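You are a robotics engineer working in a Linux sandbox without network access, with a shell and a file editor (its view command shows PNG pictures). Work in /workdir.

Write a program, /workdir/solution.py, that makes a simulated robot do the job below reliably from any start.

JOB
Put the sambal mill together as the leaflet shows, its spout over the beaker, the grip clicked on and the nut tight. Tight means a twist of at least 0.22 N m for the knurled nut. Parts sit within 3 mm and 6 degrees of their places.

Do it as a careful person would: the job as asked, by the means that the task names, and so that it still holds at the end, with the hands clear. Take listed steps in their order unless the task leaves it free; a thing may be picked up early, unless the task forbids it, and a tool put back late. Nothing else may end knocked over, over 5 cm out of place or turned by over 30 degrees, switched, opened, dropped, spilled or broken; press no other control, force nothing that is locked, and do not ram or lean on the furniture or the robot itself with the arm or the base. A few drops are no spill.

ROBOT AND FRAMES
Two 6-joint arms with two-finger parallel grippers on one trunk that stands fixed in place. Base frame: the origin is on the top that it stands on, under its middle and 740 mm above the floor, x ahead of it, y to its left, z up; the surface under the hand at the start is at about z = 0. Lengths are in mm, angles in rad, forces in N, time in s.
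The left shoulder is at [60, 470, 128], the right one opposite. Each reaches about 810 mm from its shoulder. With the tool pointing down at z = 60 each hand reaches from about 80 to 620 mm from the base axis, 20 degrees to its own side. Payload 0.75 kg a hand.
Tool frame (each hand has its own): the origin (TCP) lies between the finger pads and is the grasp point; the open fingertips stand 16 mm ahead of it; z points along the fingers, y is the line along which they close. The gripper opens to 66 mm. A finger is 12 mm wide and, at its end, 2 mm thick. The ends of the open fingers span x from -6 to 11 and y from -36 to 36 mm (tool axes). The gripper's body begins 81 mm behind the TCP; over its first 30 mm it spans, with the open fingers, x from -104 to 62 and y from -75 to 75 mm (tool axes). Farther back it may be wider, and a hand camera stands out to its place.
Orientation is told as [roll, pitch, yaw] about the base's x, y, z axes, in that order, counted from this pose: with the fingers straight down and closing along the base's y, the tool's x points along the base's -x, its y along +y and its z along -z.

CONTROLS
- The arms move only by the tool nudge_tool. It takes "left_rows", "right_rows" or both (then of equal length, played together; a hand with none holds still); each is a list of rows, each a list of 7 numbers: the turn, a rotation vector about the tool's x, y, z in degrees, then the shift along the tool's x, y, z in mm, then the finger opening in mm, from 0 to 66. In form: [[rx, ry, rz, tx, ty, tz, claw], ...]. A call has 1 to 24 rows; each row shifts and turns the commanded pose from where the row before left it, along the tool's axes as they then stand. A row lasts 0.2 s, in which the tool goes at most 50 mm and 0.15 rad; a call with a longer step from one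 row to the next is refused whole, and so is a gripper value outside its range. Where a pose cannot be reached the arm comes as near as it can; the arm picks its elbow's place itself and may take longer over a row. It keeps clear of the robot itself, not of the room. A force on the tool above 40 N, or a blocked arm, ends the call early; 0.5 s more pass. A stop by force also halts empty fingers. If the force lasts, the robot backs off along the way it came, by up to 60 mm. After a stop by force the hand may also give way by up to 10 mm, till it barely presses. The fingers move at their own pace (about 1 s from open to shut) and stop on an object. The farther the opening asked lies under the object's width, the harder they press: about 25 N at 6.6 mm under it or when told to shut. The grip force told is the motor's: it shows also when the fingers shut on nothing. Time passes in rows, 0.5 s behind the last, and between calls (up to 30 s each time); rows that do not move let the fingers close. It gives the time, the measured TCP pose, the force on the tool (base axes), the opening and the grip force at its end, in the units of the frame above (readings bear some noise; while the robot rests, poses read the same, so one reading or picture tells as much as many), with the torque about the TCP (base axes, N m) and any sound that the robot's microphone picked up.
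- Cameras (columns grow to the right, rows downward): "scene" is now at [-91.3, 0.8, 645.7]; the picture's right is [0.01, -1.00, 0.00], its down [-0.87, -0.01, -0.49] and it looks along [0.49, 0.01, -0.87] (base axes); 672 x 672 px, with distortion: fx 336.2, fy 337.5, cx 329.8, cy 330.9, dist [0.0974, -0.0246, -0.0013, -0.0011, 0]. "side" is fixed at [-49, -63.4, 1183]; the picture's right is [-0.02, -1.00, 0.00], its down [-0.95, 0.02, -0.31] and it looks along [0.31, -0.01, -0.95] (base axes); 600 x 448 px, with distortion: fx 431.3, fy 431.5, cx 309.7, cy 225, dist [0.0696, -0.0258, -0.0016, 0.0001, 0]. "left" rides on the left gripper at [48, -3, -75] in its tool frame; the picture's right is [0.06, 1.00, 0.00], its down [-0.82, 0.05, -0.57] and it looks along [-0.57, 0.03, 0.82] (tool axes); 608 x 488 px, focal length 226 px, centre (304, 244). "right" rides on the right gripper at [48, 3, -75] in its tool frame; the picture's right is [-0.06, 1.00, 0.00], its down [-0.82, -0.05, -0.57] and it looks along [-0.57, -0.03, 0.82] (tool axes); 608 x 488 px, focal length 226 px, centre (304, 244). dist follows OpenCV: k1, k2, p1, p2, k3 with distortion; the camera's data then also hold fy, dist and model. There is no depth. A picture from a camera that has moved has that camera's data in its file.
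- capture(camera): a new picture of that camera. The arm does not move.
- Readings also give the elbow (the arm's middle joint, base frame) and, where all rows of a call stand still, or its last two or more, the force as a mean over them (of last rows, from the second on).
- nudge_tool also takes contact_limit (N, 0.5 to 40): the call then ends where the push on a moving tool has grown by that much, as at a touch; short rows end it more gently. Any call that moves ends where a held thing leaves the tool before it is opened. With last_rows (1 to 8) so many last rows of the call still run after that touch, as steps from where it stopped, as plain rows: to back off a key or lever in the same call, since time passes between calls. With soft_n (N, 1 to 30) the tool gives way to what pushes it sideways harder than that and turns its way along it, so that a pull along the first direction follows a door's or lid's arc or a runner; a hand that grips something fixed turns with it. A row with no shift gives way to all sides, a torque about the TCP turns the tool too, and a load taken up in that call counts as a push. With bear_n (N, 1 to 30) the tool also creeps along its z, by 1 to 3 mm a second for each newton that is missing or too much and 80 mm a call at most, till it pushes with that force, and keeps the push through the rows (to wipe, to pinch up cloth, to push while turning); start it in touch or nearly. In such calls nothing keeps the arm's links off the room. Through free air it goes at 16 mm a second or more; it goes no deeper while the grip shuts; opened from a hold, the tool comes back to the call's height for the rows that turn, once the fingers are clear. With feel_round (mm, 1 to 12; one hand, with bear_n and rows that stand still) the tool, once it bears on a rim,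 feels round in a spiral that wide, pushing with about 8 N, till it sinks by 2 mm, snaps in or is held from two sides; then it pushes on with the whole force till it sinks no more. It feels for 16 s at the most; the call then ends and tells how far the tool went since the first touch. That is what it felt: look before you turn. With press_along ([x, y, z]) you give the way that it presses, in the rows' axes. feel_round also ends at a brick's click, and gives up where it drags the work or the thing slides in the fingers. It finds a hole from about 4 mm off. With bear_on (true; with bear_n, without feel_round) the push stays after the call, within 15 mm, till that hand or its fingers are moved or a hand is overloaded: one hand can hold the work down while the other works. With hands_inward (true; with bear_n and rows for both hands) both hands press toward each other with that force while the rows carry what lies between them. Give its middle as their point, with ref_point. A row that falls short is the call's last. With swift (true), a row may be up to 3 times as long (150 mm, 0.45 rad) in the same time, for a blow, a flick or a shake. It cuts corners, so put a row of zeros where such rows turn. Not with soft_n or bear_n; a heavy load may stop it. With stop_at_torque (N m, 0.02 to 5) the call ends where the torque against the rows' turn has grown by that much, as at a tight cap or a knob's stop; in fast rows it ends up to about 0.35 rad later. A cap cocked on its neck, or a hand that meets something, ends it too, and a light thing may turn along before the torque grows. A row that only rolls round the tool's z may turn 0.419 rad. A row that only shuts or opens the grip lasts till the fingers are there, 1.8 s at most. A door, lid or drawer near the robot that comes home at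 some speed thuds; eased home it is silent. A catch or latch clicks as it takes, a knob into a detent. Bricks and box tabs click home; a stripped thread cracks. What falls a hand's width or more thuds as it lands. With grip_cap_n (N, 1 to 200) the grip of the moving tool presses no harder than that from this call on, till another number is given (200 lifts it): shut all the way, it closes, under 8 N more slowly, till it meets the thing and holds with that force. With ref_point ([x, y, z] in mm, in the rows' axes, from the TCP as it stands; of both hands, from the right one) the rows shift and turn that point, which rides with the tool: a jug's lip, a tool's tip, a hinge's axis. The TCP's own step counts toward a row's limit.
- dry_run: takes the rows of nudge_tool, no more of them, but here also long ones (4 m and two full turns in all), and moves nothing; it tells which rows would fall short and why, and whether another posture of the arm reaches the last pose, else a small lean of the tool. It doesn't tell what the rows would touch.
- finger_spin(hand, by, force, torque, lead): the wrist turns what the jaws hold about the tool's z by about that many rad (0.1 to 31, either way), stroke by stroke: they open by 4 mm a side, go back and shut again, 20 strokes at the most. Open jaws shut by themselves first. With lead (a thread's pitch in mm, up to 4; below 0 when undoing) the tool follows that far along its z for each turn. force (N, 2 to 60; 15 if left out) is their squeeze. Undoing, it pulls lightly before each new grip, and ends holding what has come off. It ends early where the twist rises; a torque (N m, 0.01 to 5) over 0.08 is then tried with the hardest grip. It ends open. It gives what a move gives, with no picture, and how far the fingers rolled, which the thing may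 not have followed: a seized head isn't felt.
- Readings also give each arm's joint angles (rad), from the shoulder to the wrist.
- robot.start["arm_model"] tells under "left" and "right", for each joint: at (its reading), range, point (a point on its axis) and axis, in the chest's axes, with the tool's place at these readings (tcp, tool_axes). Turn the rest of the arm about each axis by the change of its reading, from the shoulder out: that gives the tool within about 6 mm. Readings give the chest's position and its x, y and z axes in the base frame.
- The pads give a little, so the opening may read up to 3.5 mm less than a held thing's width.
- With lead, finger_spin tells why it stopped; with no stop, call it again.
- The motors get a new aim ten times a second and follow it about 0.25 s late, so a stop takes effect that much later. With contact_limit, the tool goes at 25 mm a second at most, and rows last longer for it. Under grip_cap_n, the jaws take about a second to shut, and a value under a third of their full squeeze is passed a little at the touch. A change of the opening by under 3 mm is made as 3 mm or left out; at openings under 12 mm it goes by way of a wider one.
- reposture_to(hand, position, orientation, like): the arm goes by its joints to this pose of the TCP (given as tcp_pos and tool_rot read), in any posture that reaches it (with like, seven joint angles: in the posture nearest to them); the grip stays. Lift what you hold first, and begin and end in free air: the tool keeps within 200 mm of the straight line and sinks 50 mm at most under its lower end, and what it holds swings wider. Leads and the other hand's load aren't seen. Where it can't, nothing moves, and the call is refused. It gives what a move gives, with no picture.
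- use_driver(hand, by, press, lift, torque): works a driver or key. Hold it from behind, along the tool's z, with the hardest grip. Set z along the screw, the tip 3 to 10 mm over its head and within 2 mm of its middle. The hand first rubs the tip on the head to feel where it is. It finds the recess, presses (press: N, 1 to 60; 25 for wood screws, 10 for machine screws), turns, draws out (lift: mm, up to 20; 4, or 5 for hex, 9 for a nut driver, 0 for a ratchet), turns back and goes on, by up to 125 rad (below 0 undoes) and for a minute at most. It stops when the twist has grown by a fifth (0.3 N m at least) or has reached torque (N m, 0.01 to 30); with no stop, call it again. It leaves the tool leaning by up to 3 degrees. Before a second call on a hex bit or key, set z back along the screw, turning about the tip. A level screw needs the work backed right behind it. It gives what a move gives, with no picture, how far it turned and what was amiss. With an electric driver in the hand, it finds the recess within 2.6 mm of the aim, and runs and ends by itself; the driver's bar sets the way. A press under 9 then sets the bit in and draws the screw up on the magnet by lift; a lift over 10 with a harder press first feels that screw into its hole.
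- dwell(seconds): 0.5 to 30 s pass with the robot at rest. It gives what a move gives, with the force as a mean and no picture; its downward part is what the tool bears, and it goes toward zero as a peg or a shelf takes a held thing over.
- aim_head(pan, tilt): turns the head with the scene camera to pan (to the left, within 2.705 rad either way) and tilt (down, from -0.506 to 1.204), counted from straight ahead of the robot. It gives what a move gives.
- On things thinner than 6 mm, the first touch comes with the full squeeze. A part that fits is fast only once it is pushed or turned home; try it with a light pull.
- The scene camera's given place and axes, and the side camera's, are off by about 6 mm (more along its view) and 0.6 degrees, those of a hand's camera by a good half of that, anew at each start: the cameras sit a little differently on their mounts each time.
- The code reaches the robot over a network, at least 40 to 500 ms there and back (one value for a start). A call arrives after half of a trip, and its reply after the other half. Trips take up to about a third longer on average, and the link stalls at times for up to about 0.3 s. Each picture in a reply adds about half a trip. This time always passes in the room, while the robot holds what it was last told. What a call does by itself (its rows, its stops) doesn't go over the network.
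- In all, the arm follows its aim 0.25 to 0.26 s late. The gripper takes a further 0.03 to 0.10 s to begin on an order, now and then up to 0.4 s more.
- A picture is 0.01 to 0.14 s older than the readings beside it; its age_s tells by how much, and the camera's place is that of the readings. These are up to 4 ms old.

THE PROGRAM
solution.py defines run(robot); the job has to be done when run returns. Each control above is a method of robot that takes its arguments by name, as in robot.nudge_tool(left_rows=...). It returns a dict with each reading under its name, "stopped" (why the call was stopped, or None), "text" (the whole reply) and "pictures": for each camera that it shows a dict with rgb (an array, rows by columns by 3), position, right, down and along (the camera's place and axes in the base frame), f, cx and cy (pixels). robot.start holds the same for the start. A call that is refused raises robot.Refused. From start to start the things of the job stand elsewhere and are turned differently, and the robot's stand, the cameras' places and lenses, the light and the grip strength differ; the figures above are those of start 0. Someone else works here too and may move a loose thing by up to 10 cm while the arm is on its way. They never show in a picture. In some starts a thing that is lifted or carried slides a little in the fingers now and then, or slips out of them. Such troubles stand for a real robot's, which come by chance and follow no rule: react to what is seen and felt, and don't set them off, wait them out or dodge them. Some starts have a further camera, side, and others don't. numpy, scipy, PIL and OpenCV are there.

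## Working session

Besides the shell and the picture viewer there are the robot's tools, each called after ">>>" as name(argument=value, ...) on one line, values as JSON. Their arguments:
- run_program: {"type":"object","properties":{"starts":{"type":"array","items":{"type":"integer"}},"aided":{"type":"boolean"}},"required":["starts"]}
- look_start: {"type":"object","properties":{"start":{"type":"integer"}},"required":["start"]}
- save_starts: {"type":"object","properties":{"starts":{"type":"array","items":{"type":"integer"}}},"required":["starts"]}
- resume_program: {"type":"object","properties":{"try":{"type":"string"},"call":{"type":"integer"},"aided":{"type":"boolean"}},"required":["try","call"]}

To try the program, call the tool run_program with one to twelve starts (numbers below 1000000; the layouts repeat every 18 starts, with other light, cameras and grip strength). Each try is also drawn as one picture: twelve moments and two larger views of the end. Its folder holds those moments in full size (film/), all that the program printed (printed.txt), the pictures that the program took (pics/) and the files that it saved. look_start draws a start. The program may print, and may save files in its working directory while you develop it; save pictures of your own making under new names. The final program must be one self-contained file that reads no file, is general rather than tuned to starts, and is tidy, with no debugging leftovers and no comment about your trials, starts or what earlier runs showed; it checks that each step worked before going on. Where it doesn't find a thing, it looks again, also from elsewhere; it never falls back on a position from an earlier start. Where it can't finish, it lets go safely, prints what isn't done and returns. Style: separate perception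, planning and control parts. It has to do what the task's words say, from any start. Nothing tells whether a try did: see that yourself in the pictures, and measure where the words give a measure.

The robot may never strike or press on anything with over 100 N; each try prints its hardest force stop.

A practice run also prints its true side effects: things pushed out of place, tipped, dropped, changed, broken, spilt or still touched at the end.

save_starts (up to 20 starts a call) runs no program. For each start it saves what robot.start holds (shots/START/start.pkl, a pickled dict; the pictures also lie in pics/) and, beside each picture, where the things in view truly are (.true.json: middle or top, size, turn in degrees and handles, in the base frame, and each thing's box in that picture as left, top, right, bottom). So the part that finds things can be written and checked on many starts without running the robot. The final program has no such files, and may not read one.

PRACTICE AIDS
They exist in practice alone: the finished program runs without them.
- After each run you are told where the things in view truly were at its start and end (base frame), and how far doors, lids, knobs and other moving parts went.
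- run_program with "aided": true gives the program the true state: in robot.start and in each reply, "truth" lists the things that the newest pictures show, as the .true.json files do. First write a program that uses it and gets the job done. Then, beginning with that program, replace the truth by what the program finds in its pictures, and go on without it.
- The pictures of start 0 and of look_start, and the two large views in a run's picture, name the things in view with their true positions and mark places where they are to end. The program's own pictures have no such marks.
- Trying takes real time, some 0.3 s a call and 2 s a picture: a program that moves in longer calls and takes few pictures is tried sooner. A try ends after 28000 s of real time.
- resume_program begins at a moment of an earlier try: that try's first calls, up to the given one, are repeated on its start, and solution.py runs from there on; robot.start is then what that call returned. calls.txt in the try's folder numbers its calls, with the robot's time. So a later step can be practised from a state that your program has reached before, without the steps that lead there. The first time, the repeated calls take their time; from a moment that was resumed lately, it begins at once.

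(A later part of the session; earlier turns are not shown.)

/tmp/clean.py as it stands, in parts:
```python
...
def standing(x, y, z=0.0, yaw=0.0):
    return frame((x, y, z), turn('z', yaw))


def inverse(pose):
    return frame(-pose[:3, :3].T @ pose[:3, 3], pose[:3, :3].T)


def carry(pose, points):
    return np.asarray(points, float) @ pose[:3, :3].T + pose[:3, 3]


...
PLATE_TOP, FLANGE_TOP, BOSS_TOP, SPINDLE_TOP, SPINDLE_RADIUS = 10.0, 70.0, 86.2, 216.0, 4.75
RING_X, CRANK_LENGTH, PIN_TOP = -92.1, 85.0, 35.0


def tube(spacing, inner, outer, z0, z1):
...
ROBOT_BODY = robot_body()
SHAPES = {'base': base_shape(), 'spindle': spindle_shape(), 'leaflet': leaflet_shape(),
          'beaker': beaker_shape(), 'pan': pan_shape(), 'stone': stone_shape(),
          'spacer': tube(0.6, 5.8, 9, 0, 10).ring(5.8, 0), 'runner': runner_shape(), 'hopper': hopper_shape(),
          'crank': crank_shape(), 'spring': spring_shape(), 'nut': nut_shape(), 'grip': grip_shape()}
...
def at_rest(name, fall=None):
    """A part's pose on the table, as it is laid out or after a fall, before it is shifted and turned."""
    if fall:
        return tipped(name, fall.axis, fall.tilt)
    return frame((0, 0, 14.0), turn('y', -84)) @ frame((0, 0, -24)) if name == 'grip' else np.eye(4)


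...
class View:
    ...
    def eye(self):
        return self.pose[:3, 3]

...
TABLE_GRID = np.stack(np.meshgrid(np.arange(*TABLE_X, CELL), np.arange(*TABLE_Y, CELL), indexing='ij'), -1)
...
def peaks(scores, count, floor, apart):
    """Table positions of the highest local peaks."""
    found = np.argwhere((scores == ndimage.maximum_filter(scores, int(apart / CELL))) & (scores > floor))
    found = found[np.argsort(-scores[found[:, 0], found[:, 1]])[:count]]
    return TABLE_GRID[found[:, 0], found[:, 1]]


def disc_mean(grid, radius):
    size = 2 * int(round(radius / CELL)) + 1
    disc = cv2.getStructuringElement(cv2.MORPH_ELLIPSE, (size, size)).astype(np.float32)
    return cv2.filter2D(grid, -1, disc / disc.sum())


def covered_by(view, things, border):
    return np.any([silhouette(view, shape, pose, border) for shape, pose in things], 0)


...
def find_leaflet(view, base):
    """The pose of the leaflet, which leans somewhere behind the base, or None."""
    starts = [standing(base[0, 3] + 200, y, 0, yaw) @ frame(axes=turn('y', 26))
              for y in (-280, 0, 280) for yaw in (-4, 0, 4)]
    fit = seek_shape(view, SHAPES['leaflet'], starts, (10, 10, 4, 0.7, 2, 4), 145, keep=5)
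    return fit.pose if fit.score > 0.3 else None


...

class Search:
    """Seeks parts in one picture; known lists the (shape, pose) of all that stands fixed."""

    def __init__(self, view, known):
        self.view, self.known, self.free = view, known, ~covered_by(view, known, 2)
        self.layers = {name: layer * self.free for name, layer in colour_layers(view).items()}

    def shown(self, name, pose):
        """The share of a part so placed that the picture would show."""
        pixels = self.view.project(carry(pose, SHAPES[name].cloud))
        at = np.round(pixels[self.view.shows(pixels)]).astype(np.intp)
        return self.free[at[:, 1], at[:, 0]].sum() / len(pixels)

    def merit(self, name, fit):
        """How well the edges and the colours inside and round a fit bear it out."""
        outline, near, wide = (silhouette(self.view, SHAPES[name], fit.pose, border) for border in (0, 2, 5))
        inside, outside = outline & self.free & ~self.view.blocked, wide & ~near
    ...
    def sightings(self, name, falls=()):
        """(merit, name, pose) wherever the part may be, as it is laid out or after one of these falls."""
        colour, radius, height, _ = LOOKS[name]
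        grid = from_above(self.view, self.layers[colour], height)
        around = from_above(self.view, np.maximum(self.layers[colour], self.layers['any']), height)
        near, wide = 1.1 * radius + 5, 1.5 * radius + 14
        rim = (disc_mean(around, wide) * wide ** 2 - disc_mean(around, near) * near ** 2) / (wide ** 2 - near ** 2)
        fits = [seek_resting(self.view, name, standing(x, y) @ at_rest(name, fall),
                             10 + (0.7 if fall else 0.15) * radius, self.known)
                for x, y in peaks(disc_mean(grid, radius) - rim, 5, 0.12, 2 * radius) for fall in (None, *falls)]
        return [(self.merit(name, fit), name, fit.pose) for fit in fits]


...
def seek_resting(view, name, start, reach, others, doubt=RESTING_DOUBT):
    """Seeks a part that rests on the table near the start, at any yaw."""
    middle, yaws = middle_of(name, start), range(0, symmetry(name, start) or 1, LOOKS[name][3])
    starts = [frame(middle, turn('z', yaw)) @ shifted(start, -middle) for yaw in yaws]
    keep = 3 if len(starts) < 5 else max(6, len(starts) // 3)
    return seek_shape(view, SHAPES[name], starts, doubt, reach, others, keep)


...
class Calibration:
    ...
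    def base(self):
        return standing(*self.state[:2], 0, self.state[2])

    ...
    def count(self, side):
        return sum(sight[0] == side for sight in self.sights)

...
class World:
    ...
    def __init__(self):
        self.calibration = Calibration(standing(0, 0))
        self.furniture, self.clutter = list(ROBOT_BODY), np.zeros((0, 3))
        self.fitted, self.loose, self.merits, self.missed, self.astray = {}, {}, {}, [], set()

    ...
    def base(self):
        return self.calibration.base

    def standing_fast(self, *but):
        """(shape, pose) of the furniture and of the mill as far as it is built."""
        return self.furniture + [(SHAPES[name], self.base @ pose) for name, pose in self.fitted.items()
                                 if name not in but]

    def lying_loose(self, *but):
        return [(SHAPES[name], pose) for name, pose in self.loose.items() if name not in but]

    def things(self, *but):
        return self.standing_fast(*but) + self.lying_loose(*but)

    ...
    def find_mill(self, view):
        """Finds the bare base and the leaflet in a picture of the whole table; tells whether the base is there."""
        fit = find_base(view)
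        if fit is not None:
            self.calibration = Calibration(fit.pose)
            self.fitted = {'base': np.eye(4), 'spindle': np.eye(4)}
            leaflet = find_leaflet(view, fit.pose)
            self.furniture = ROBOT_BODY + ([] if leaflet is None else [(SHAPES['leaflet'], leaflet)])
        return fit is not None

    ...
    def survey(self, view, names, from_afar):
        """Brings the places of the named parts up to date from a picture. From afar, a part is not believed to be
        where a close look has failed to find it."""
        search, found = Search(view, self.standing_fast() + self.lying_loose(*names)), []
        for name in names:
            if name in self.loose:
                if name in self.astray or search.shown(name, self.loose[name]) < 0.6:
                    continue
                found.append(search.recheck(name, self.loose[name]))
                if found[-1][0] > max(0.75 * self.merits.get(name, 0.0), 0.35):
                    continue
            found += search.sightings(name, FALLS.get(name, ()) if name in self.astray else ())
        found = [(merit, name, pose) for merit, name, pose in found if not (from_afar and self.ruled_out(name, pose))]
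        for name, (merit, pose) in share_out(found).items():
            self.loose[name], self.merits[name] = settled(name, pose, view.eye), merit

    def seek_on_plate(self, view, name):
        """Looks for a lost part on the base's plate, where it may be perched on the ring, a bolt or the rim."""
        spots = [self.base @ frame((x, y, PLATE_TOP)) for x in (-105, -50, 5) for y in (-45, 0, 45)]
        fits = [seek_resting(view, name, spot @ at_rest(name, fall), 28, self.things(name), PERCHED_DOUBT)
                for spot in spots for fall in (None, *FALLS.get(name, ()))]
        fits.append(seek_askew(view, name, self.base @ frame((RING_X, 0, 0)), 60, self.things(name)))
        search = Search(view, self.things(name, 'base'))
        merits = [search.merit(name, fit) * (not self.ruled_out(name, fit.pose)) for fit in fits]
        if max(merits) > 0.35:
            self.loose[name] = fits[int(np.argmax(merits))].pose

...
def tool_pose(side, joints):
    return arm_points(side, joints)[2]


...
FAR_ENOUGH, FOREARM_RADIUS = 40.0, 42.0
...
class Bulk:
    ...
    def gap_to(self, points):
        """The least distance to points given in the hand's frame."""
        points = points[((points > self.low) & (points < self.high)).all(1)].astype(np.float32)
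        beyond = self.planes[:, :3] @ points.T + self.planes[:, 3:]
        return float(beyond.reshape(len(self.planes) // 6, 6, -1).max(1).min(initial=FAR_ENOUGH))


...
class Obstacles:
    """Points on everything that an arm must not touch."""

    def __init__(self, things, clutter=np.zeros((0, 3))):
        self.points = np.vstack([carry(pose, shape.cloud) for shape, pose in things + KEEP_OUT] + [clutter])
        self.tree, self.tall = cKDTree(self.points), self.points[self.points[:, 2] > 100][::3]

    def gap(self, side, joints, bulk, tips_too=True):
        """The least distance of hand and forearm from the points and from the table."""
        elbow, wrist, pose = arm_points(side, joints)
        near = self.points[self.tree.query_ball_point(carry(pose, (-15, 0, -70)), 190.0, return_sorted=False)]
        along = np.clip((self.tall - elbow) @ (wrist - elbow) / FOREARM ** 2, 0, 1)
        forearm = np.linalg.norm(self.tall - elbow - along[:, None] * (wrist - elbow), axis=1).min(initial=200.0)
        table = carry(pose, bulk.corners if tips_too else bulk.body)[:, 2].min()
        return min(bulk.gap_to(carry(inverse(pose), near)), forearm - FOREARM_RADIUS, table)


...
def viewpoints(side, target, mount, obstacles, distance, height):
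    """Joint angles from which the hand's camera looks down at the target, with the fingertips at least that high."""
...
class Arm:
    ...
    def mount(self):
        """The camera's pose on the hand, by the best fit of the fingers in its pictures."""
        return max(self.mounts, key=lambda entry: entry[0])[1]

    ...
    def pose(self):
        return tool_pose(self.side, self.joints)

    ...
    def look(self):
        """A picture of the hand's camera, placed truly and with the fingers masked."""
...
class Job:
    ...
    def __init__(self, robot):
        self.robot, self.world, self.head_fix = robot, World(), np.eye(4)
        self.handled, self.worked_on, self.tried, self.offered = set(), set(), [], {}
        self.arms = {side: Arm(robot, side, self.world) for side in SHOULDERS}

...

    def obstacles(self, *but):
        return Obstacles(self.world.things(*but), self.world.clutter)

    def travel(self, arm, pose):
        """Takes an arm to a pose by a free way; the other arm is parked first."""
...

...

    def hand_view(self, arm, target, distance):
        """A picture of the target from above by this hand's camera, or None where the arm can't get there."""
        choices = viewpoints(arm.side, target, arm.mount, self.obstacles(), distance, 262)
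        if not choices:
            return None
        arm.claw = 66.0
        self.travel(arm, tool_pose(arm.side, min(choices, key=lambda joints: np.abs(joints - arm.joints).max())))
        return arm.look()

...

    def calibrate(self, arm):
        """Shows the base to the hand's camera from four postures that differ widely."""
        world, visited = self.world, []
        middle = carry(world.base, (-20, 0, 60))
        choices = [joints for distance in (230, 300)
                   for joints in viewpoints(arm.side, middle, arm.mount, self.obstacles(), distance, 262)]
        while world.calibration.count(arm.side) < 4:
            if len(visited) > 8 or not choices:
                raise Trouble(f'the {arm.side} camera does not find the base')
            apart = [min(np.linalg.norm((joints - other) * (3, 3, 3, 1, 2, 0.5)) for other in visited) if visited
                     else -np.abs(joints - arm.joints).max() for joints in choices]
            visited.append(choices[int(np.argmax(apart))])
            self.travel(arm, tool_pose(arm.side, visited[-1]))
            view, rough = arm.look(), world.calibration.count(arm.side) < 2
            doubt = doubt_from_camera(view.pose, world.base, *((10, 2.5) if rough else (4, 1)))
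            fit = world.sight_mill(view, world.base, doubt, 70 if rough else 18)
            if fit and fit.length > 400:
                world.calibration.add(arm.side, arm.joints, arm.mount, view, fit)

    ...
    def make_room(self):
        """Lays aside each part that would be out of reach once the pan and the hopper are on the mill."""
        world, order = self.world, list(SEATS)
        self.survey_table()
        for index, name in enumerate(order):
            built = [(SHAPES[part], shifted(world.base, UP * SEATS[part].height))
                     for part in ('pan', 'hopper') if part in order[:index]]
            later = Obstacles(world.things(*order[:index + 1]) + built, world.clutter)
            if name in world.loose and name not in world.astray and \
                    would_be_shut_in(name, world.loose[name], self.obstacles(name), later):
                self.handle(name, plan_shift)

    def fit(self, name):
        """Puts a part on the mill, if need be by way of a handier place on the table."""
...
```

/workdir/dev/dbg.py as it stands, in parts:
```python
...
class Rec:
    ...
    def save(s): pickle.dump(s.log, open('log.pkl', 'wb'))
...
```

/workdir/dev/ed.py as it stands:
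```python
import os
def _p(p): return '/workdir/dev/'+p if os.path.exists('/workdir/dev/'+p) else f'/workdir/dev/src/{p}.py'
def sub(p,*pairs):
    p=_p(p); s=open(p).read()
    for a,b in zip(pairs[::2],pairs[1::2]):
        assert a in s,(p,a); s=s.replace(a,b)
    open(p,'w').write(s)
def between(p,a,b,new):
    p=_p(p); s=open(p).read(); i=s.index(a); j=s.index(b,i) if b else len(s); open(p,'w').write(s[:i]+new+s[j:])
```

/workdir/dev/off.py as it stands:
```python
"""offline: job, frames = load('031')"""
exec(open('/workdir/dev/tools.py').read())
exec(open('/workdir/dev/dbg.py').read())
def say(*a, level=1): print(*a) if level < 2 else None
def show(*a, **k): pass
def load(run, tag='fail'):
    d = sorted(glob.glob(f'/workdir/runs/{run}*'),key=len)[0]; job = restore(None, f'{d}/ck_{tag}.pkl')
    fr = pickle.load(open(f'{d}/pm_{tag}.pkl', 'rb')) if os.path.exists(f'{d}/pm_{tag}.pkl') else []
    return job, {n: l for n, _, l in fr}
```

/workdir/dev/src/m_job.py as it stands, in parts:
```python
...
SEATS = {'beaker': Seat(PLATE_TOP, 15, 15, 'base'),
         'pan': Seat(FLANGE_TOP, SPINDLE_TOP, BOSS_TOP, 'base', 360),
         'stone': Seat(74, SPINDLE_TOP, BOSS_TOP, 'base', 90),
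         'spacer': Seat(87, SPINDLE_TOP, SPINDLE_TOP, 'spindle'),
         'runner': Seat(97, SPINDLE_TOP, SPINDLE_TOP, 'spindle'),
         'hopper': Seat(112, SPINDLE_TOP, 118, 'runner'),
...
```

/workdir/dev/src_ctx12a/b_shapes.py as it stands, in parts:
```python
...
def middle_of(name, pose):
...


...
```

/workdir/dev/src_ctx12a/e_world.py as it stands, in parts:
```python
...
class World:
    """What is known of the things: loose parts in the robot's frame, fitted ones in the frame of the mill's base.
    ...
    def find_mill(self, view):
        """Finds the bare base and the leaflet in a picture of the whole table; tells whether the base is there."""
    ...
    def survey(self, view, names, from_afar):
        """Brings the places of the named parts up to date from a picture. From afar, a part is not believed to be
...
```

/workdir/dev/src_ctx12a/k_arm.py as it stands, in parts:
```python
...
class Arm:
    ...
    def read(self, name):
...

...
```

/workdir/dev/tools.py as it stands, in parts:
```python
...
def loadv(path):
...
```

```bash
cd /workdir/dev; python - <<'E'
from ed import *
sub('b_shapes', """RING_X, CRANK_LENGTH, PIN_TOP = -92.1, 85.0, 35.0
""", """RING_X, CRANK_LENGTH, PIN_TOP = -92.1, 85.0, 35.0
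WALL_X, TABLE_HALF_WIDTH = 390.0, 600.0  # from the base, which is bolted to the table
""")
sub('d_survey', '''class Search:
    """Seeks parts in one picture; known lists the (shape, pose) of all that stands fixed."""

    def __init__(self, view, known):
        self.view, self.known, self.free = view, known, ~covered_by(view, known, 2)
''', '''class Search:
    """Seeks parts in one picture, on the table that this base stands on; known lists the (shape, pose) of all that
    stands fixed."""

    def __init__(self, view, known, base):
        self.view, self.known, self.free = view, known, ~covered_by(view, known, 2)
        ahead, aside = np.moveaxis((TABLE_GRID - base[:2, 3]) @ base[:2, :2], 2, 0)
        self.on_table = (ahead < WALL_X - 40) & (np.abs(aside) < TABLE_HALF_WIDTH - 25)
''', '''        fits = [seek_resting(self.view, name, standing(x, y) @ at_rest(name, fall),
                             10 + (0.7 if fall else 0.15) * radius, self.known)
                for x, y in peaks(disc_mean(grid, radius) - rim, 5, 0.12, 2 * radius) for fall in (None, *falls)]
''', '''        spots = peaks((disc_mean(grid, radius) - rim) * self.on_table, 8, 0.12, 2 * radius)
        fits = [seek_resting(self.view, name, standing(x, y) @ at_rest(name, fall),
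                             10 + (0.7 if fall else 0.15) * radius, self.known)
                for x, y in spots for fall in (None, *falls)]
''')
sub('e_world', "Search(view, self.standing_fast() + self.lying_loose(*names)), []", "Search(view, self.standing_fast() + self.lying_loose(*names), self.base), []",
 "Search(view, self.things(name, 'base'))", "Search(view, self.things(name, 'base'), self.base)",
 "        self.furniture, self.clutter = list(ROBOT_BODY), np.zeros((0, 3))\n", "        self.furniture, self.clutter, self.wall = list(ROBOT_BODY), np.zeros((0, 3)), standing(2000, 0)\n",
 "            leaflet = find_leaflet(view, fit.pose)\n", "            self.wall, leaflet = fit.pose @ standing(WALL_X, 0), find_leaflet(view, fit.pose)\n",
 '"""Finds the bare base and the leaflet in a picture of the whole table; tells whether the base is there."""',
 '"""Finds the bare base and what stands behind it in a picture of the table; tells whether the base is there."""')
sub('g_clear', '''    """Points on everything that an arm must not touch."""

    def __init__(self, things, clutter=np.zeros((0, 3))):
        self.points =''', '''    """Points on everything that an arm must not touch, and the wall, which is the plane x = 0 of a pose."""

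    def __init__(self, things, clutter, wall):
        self.wall = wall
        self.points =''',
 '"""The least distance of hand and forearm from the points and from the table."""', '"""The least distance of hand and forearm from the points, the table and the wall."""',
 '''        return min(bulk.gap_to(carry(inverse(pose), near)), forearm - FOREARM_RADIUS, table)''',
 '''        wall = -carry(inverse(self.wall) @ pose, bulk.corners)[:, 0].max()
        return min(bulk.gap_to(carry(inverse(pose), near)), forearm - FOREARM_RADIUS, table, wall)''')
sub('m_job', '''    def obstacles(self, *but):
        return Obstacles(self.world.things(*but), self.world.clutter)
''', '''    def obstacles(self, *but, also=()):
        return Obstacles(self.world.things(*but) + list(also), self.world.clutter, self.world.wall)
''', "later = Obstacles(world.things(*order[:index + 1]) + built, world.clutter)", "later = self.obstacles(*order[:index + 1], also=built)",
 "        self.handled, self.worked_on, self.tried, self.offered = set(), set(), [], {}\n",
 "        self.handled, self.worked_on, self.tried, self.barred, self.offered = set(), set(), [], [], {}\n")
between('m_job', "    def hand_view(self", "    def calibrate(self", '''    def outlooks(self, arm, target, distance, height):
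        """The arm's postures for a look at the target, save where it has failed to get to before."""
        return [joints for joints in viewpoints(arm.side, target, arm.mount, self.obstacles(), distance, height)
                if all(np.linalg.norm(tool_pose(arm.side, joints)[:3, 3] - spot) > 50 for spot in self.barred)]

    def look_from(self, arm, joints):
        pose, arm.claw = tool_pose(arm.side, joints), 66.0
        self.barred.append(pose[:3, 3])
        self.travel(arm, pose)
        self.barred.pop()
        return arm.look()

    def hand_view(self, arm, target, distance):
        """A picture of the target from above by this hand's camera, or None where the arm can't get there."""
        choices = sorted(self.outlooks(arm, target, distance, 262), key=lambda joints: np.abs(joints - arm.joints).max())
        return self.look_from(arm, choices[0]) if choices else None

    def close_views(self, target):
        """Up to three close pictures of a spot on the table by the handier arm, from sides that lie far apart."""
        for distance in (190, 260, 330):
            options = {arm: self.outlooks(arm, target, distance, 80) for arm in self.arms.values()}
            arm = max(options, key=lambda arm: len(options[arm]))
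            if options[arm]:
                break
        eyes = np.array([carry(tool_pose(arm.side, joints), arm.mount[:3, 3]) for joints in options[arm]]).reshape(-1, 3)
        apart = eyes[:, 2] + 1000
        for _ in eyes[:3]:
            choice = int(np.argmax(apart))
            yield self.look_from(arm, options[arm][choice])
            apart = np.minimum(apart, np.linalg.norm(eyes - eyes[choice], axis=1))

''')
sub('m_job', '''        choices = [joints for distance in (230, 300)
                   for joints in viewpoints(arm.side, middle, arm.mount, self.obstacles(), distance, 262)]
''', '''        choices = [joints for distance in (230, 300) for joints in self.outlooks(arm, middle, distance, 262)]
''', '''            self.travel(arm, tool_pose(arm.side, visited[-1]))
            view, rough = arm.look(), world.calibration.count(arm.side) < 2
''', '''            view, rough = self.look_from(arm, visited[-1]), world.calibration.count(arm.side) < 2
''')
E
python final.py /tmp/clean.py; grep -n "def restore" -A16 dbg.py; cat pl1.py; cat mklay.py
```

```text
LONG 1954 121 choices = sorted(self.outlooks(arm, target, distance, 262), 
LONG 1964 121 eyes = np.array([carry(tool_pose(arm.side, joints), arm.moun
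unused: []
undefined: []
2471 lines
38:def restore(robot, path):
39-    d = pickle.load(open(path, 'rb')); job = Job.__new__(Job); job.handled, job.worked_on, job.tried, job.offered = set(), set(), [], {}; job.__dict__.update(d['job']); job.robot = robot
40-    w = job.world = World(); w.__dict__.update(d['world']); w.calibration = Calibration.__new__(Calibration); w.calibration.__dict__.update(d['world']['calibration'])
41-    w.furniture = ROBOT_BODY + [(SHAPES['leaflet'], p) for p in w.furniture]; job.arms = {}
42-    for s, v in d['arms'].items():
43-        a = Arm.__new__(Arm); a.unsure = a.clicked = False; a.__dict__.update(v); a.mounts = [(1.0, v['mount'])] * 6 if 'mount' in v else a.mounts; a.robot = robot; a.world = w; job.arms[s] = a; a.load = a.load and Load(*a.load[:2], Hold(*a.load[2][:4], *[f and Fall(*f) for f in a.load[2][4:]]))
44-        if a.view: x = View.__new__(View); x.__dict__.update(a.view); x._slopes = {}; a.view = x
45-    STATE['calls'] = d['calls']; return job
46-def post_mortem(job, tag='fail', loud=True):
47-    import sys
48-    tb, frames = sys.exc_info()[2], []
49-    while tb:
50-        frames.append((tb.tb_frame.f_code.co_name, tb.tb_lineno, {k: v for k, v in tb.tb_frame.f_locals.items() if isinstance(v, (np.ndarray, float, int, str))})); tb = tb.tb_next
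51-    pickle.dump(frames, open(f'pm_{tag}.pkl', 'wb')); STATE['quiet'] = 1; checkpoint(job, tag)
52-    say(' > '.join(f'{n}:{l}' for n, l, _ in frames[1:]), repr(sys.exc_info()[1]), level=0 if loud else 1); say(traceback.format_exc(), level=2)
exec(open('/workdir/dev/off.py').read())
from multiprocessing import Pool
def say(*a,**k): pass
def one(s):
    L=pickle.load(open(f'/workdir/dev/lay{s}.pkl','rb')); out=''; t0=time.time(); job=Job.__new__(Job); w=job.world=World()
    w.calibration=Calibration(standing(*L['base'][:2,3],0,yaw_of(L['base']))); w.fitted={'base':np.eye(4),'spindle':np.eye(4)}
    if L.get('leaflet') is not None: w.furniture.append((SHAPES['leaflet'],L['leaflet']))
    w.loose={k:v for k,v in L.items() if v is not None and k in SEATS}
    job.survey_table=lambda: None; moved=[]
    def handle(n,plan):
        m=plan(n,w.loose[n],job.obstacles(n),[]); moved.append(f' SHIFT:{n}{middle_of(n,w.loose[n])[:2].round()}>{middle_of(n,m.goal)[:2].round()}{m.cost:.0f}'); w.loose[n]=m.goal
    job.handle=handle; job.make_room(); out+=''.join(moved)
    for n,seat in SEATS.items():
        fall=SPACER_DROP*(n=='spacer'); goals=[(0.0,shifted(w.base@p,UP*fall)) for p in job.places(n)]
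        try:
            if n not in w.loose: raise Trouble('?')
            for k in range(2):
                m=plan_move(n,w.loose[n],job.obstacles(n),[],goals,seat.entry+APPROACH+6-seat.height-fall); w.loose[n]=m.goal
                out+=f' {n[:3]}:{m.side[0]}{m.cost:.0f}'+('' if m.final else '>')
                if m.final: break
            w.fitted[n]=inverse(w.base)@shifted(m.goal,-UP*fall)
        except Trouble as e: out+=f' {n[:3]}:'+('?' if str(e)=='?' else 'FAIL'); w.fitted[n]=job.places(n)[0]
        w.loose.pop(n,None)
    try: side,p=plan_press(carry(w.base@w.fitted['grip'],UP*48),job.obstacles()); out+=f' press:{side[0]}{angle_between(p[:3,2],-UP):.0f}'
    except Trouble: out+=' press:FAIL'
    print(s,'%.0fs'%(time.time()-t0),out,flush=True)
if __name__=='__main__': Pool(2).map(one,list(map(int,sys.argv[1:])) or range(18),1)
from tools import *
for s in range(9,18):
    tr=[]
    for f in glob.glob(f'/workdir/shots/{s}/pics/*.true.json'):
        d=json.load(open(f)); tr+= d if isinstance(d,list) else d.get('things',[])
    T=true_poses(tr); v=loadv(f'/workdir/shots/{s}/pics/000_scene.png'); b=find_base(v); l=find_leaflet(v,b.pose)
    print(s,b.pose[:3,3].round(),round(yaw_of(b.pose)),'%.2f'%b.score,None if l is None else l[:2,3].round(),[n for n in LOOKS if n not in T],[ (t['centre']) for t in tr if t['name']=='leaflet'][:1])
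    pickle.dump(dict(T,base=b.pose,leaflet=l),open(f'lay{s}.pkl','wb'))
```

```bash
cd /workdir/dev; python - <<'E'
from ed import *
sub('m_job', '''        choices = sorted(self.outlooks(arm, target, distance, 262), key=lambda joints: np.abs(joints - arm.joints).max())
        return self.look_from(arm, choices[0]) if choices else None
''', '''        choices = self.outlooks(arm, target, distance, 262)
        if not choices:
            return None
        return self.look_from(arm, min(choices, key=lambda joints: np.abs(joints - arm.joints).max()))
''', '''        eyes = np.array([carry(tool_pose(arm.side, joints), arm.mount[:3, 3]) for joints in options[arm]]).reshape(-1, 3)
''', '''        eyes = np.reshape([carry(tool_pose(arm.side, joints), arm.mount[:3, 3]) for joints in options[arm]], (-1, 3))
''')
sub('dbg.py', "job.handled, job.worked_on, job.tried, job.offered = set(), set(), [], {};", "job.handled, job.worked_on, job.tried, job.offered, job.barred = set(), set(), [], {}, [];",
 "    w.furniture = ROBOT_BODY + [(SHAPES['leaflet'], p)", "    if 'base' in w.fitted and w.wall[0, 3] > 1500: w.wall = w.base @ standing(WALL_X, 0)\n    w.furniture = ROBOT_BODY + [(SHAPES['leaflet'], p)")
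sub('pl1.py', "w.fitted={'base':np.eye(4),'spindle':np.eye(4)}", "w.fitted={'base':np.eye(4),'spindle':np.eye(4)}; w.wall=w.base@standing(WALL_X,0)")
E
python final.py /tmp/clean.py; time python pl1.py 2>&1 | sort -n
```

```text
unused: []
undefined: []
2473 lines
0 7s  bea:l0 pan:l2 sto:l2 spa:l1 run:l1 hop:r1 cra:r1 spr:l1 nut:r1 gri:r5> gri:r1 press:r21
1 15s  bea:l1 pan:l2 sto:l2 spa:l1 run:r1 hop:r1 cra:r1 spr:r2 nut:r3 gri:r2> gri:r2 press:l28
2 11s  bea:l1 pan:l1 sto:l3> sto:l2 spa:l1 run:r1 hop:r1 cra:r6 spr:l2 nut:r1 gri:r1 press:l21
3 5s  bea:l0 pan:l3 sto:l2 spa:l1 run:l2 hop:r3 cra:r3 spr:l1 nut:l2 gri:r1 press:l28
4 19s  bea:l2 pan:l1 sto:l2 spa:l2 run:r1 hop:r1 cra:r3 spr:l1 nut:r1 gri:r1 press:r7
5 6s  bea:l0 pan:l1 sto:l2 spa:l1 run:r1 hop:r1 cra:r3 spr:l2 nut:r1 gri:r2 press:l7
6 5s  bea:l0 pan:l2 sto:l2 spa:l1 run:r1 hop:r1 cra:r1 spr:l1 nut:r1 gri:r2 press:l7
7 10s  bea:l1 pan:l2 sto:l2 spa:l1 run:r1 hop:r1 cra:r4 spr:l2 nut:r1 gri:r3> gri:r1 press:r7
8 9s  bea:l0 pan:l2 sto:r3 spa:l2 run:r1 hop:r1 cra:r1 spr:l2 nut:r1 gri:r5> gri:r1 press:r21
9 15s  bea:l1 pan:l1 sto:r3 spa:l1 run:r1 hop:l1 cra:r1 spr:l1 nut:r1 gri:r3> gri:r1 press:l0
10 7s  bea:l0 pan:l2 sto:l2 spa:l1 run:r1> run:l1 hop:l1 cra:l2 spr:l2 nut:r3 gri:r2> gri:l1 press:l14
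11 5s  bea:l0 pan:l2 sto:l3 spa:l2 run:r1 hop:l2 cra:r2 spr:l2 nut:r1 gri:r2 press:r21
12 9s  bea:l1 pan:l1 sto:l2 spa:l1 run:r1 hop:r1 cra:r2 spr:l1 nut:r1 gri:r1> gri:r0 press:r7
13 7s  bea:l1 pan:l1 sto:l2 spa:l1 run:r1 hop:r1 cra:r1 spr:l2 nut:r1 gri:r1 press:r14
14 8s  bea:l1 pan:l1 sto:l2 spa:l3 run:l1 hop:r1 cra:r2 spr:l1 nut:r1 gri:r3 press:l0
15 8s  bea:l0 pan:l1 sto:l2 spa:l1 run:l0 hop:l1 cra:l2 spr:l3 nut:l1 gri:r4 press:r21
16 8s  bea:l1 pan:l1 sto:l2 spa:l2 run:r1 hop:r1 cra:r2 spr:l1 nut:r1 gri:r1 press:r14
17 7s  bea:l0 pan:l3 sto:l3 spa:l2 run:r1 hop:l2 cra:r4> cra:r1 spr:l2 nut:r1 gri:r1 press:r21
real	1m21.829s
user	2m41.818s
sys	0m0.190s
```

```bash
cd /workdir/dev; cat > z4.py <<'E'
exec(open('off.py').read())
from multiprocessing import Pool
import re
def say(*a,**k): pass
NAMES={'steel beaker':'beaker','spouted catch pan':'pan','grooved bed stone':'stone','brass spacer':'spacer','runner stone':'runner','mill hopper':'hopper','crank arm':'crank','pressure spring':'spring','knurled nut':'nut','wooden crank grip':'grip'}
N=int(sys.argv[1]); _peaks=peaks
def peaks(s,c,f,a): return _peaks(s,N if c==8 else c,f,a)
def one(d):
    k=int(d.split('start')[1])%18; T={}
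    for f in glob.glob(f'/workdir/shots/{k}/pics/*.true.json'):
        t=json.load(open(f)); t=t if isinstance(t,list) else t.get('things',[])
        T.update({NAMES[x['name']]:np.array(x['centre']) for x in t if x['name'] in NAMES})
    fs=sorted(glob.glob(d+'/pics/*scene.png'))
    if len(fs)<3: return
    t0=time.time(); w=World(); v=loadv(fs[1]); w.find_mill(v); v=loadv(fs[2]); w.survey(v,list(SEATS),True)
    bad=[f'{n}:'+('none' if n not in w.loose else f'{middle_of(n,w.loose[n])[:2].round()} m{w.merits[n]:.2f}') for n in SEATS if n in T and (n not in w.loose or np.linalg.norm(middle_of(n,w.loose[n])[:2]-T[n][:2])>40)]
    print(os.path.basename(d),k,'%.0fs'%(time.time()-t0),'LEAFLET?' if len(w.furniture)<5 else '',bad,'low',{n:round(float(m),2) for n,m in w.merits.items() if m<0.45},flush=True)
if __name__=='__main__': Pool(2).map(one,sorted(sum([glob.glob(f'/workdir/runs/{r}_start*') for r in sys.argv[2:]],[])),1)
E
time python z4.py 8 047 048 049 052 | sort
```

```text
047_start43 7 11s  [] low {}
047_start44 8 12s  [] low {}
047_start45 9 10s  ['crank:[  60. -195.] m0.86'] low {}
047_start46 10 11s  ['crank:[128. -24.] m0.86'] low {'spring': 0.43}
047_start47 11 11s  ['crank:[ 279. -444.] m0.82'] low {}
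047_start48 12 14s  ['crank:[158. -79.] m0.83'] low {}
047_start50 14 14s  [] low {'hopper': 0.44, 'spring': 0.4}
047_start51 15 13s  ['crank:[ 107. -152.] m0.84'] low {'nut': 0.3}
047_start54 0 12s  ['crank:[ 348. -283.] m0.74'] low {}
047_start55 1 14s  ['crank:[ 281. -331.] m0.77', 'nut:none'] low {'spring': 0.32}
047_start56 2 14s  ['crank:[  17. -332.] m0.81'] low {'spring': 0.44}
047_start57 3 15s  [] low {}
048_start59 5 14s  ['crank:[ 105. -251.] m0.82'] low {'spring': 0.35}
048_start60 6 14s  [] low {}
048_start61 7 13s  ['crank:[  46. -342.] m0.77'] low {}
048_start62 8 14s  [] low {}
048_start63 9 14s  ['crank:[  64. -181.] m0.82'] low {}
048_start64 10 14s  [] low {}
048_start66 12 15s  [] low {'hopper': 0.41, 'pan': 0.41, 'spring': 0.43}
048_start67 13 14s  ['crank:[ 247. -174.] m0.77', 'spring:[ 451. -446.] m0.41'] low {'hopper': 0.36, 'pan': 0.4, 'spring': 0.41}
048_start68 14 14s  ['crank:[ 212. -179.] m0.83'] low {}
048_start69 15 13s  [] low {'nut': 0.29}
048_start70 16 16s  [] low {}
048_start71 17 14s  ['crank:[ 173. -375.] m0.82'] low {}
049_start59 5 15s  ['crank:[ 105. -251.] m0.82'] low {'spring': 0.35}
049_start64 10 13s  [] low {}
049_start72 0 13s  ['crank:[ 336. -270.] m0.77'] low {}
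049_start73 1 14s  ['crank:[ 271. -336.] m0.81', 'nut:none'] low {}
049_start74 2 14s  [] low {'hopper': 0.44, 'pan': 0.41, 'spring': 0.39}
049_start75 3 15s  ['crank:[ 220. -319.] m0.82'] low {'runner': 0.44}
049_start77 5 14s  [] low {'hopper': 0.43, 'spring': 0.32}
049_start78 6 14s  ['crank:[ 158. -183.] m0.85'] low {}
049_start79 7 14s  [] low {'hopper': 0.39}
049_start80 8 13s  ['crank:[ 156. -281.] m0.80'] low {}
049_start81 9 14s  ['crank:[  61. -192.] m0.85'] low {}
049_start82 10 13s  [] low {}
052_start100 10 13s  ['crank:[132. -18.] m0.84'] low {}
052_start101 11 13s  ['crank:[ 275. -440.] m0.80'] low {'spring': 0.43}
052_start102 12 13s  [] low {'pan': 0.44, 'spring': 0.38}
052_start103 13 13s  [] low {}
052_start104 14 14s  [] low {'spring': 0.33}
052_start105 15 13s  ['crank:[ 110. -160.] m0.82', 'nut:none'] low {'spring': 0.41}
052_start106 16 15s  ['crank:[ 135. -314.] m0.87'] low {}
052_start107 17 15s  ['crank:[ 167. -380.] m0.81'] low {}
052_start108 0 13s  ['crank:[ 345. -279.] m0.76'] low {'hopper': 0.45}
052_start109 1 14s  ['crank:[ 263. -331.] m0.81', 'nut:none'] low {}
052_start110 2 13s  [] low {}
052_start111 3 13s  ['runner:none', 'crank:[ 218. -323.] m0.78'] low {}
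real	5m27.881s
user	10m30.361s
sys	0m1.743s
```

```bash
cd /workdir/runs/052_start108; ls pics | grep png | head -40 | tr '\n' ' '; python - <<'E'
from PIL import Image, ImageDraw
import glob,os
fs=sorted(glob.glob('pics/*.png'))[13:25]
W=Image.new('RGB',(1600,990))
for i,f in enumerate(fs):
    m=Image.open(f).convert('RGB').resize((400,330)); ImageDraw.Draw(m).text((3,3),os.path.basename(f),fill=(255,0,255)); W.paste(m,((i%4)*400,(i//4)*330))
W.save('/workdir/v/a.png')
E
```

```text
000_left.png 000_right.png 000_scene.png 000_side.png 004_scene.png 007_left.png 010_left.png 015_left.png 019_left.png 024_right.png 029_right.png 034_right.png 036_right.png 040_scene.png 041_scene.png 044_scene.png 047_scene.png 051_left.png 054_left.png 057_left.png 071_left.png 075_left.png 089_left.png 096_left.png 100_scene.png 102_left.png 106_left.png 119_left.png 124_left.png 142_left.png 158_left.png 165_left.png 168_scene.png 170_left.png 173_left.png 186_left.png 189_left.png 207_left.png 221_left.png 227_left.png 
```

View /workdir/v/a.png

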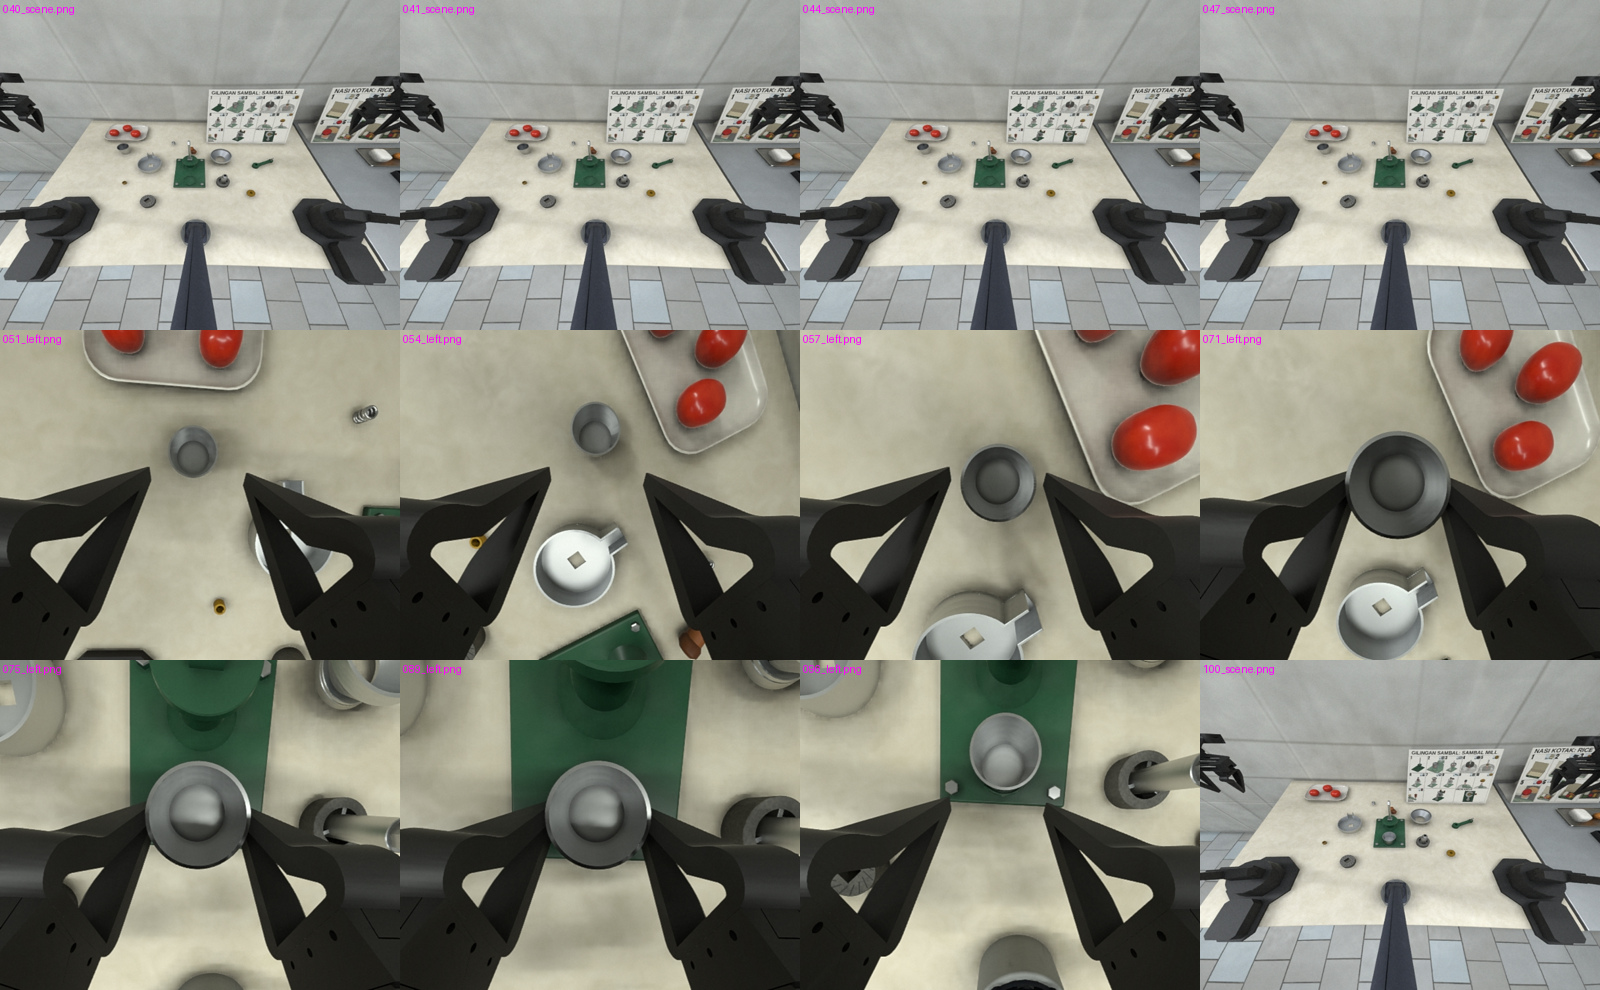

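```bash
cd /workdir/dev; python final.py; cp -r src src_ctx12b; cp ../solution.py clean_054.py
```

```text
unused: []
undefined: []
2473 lines
```

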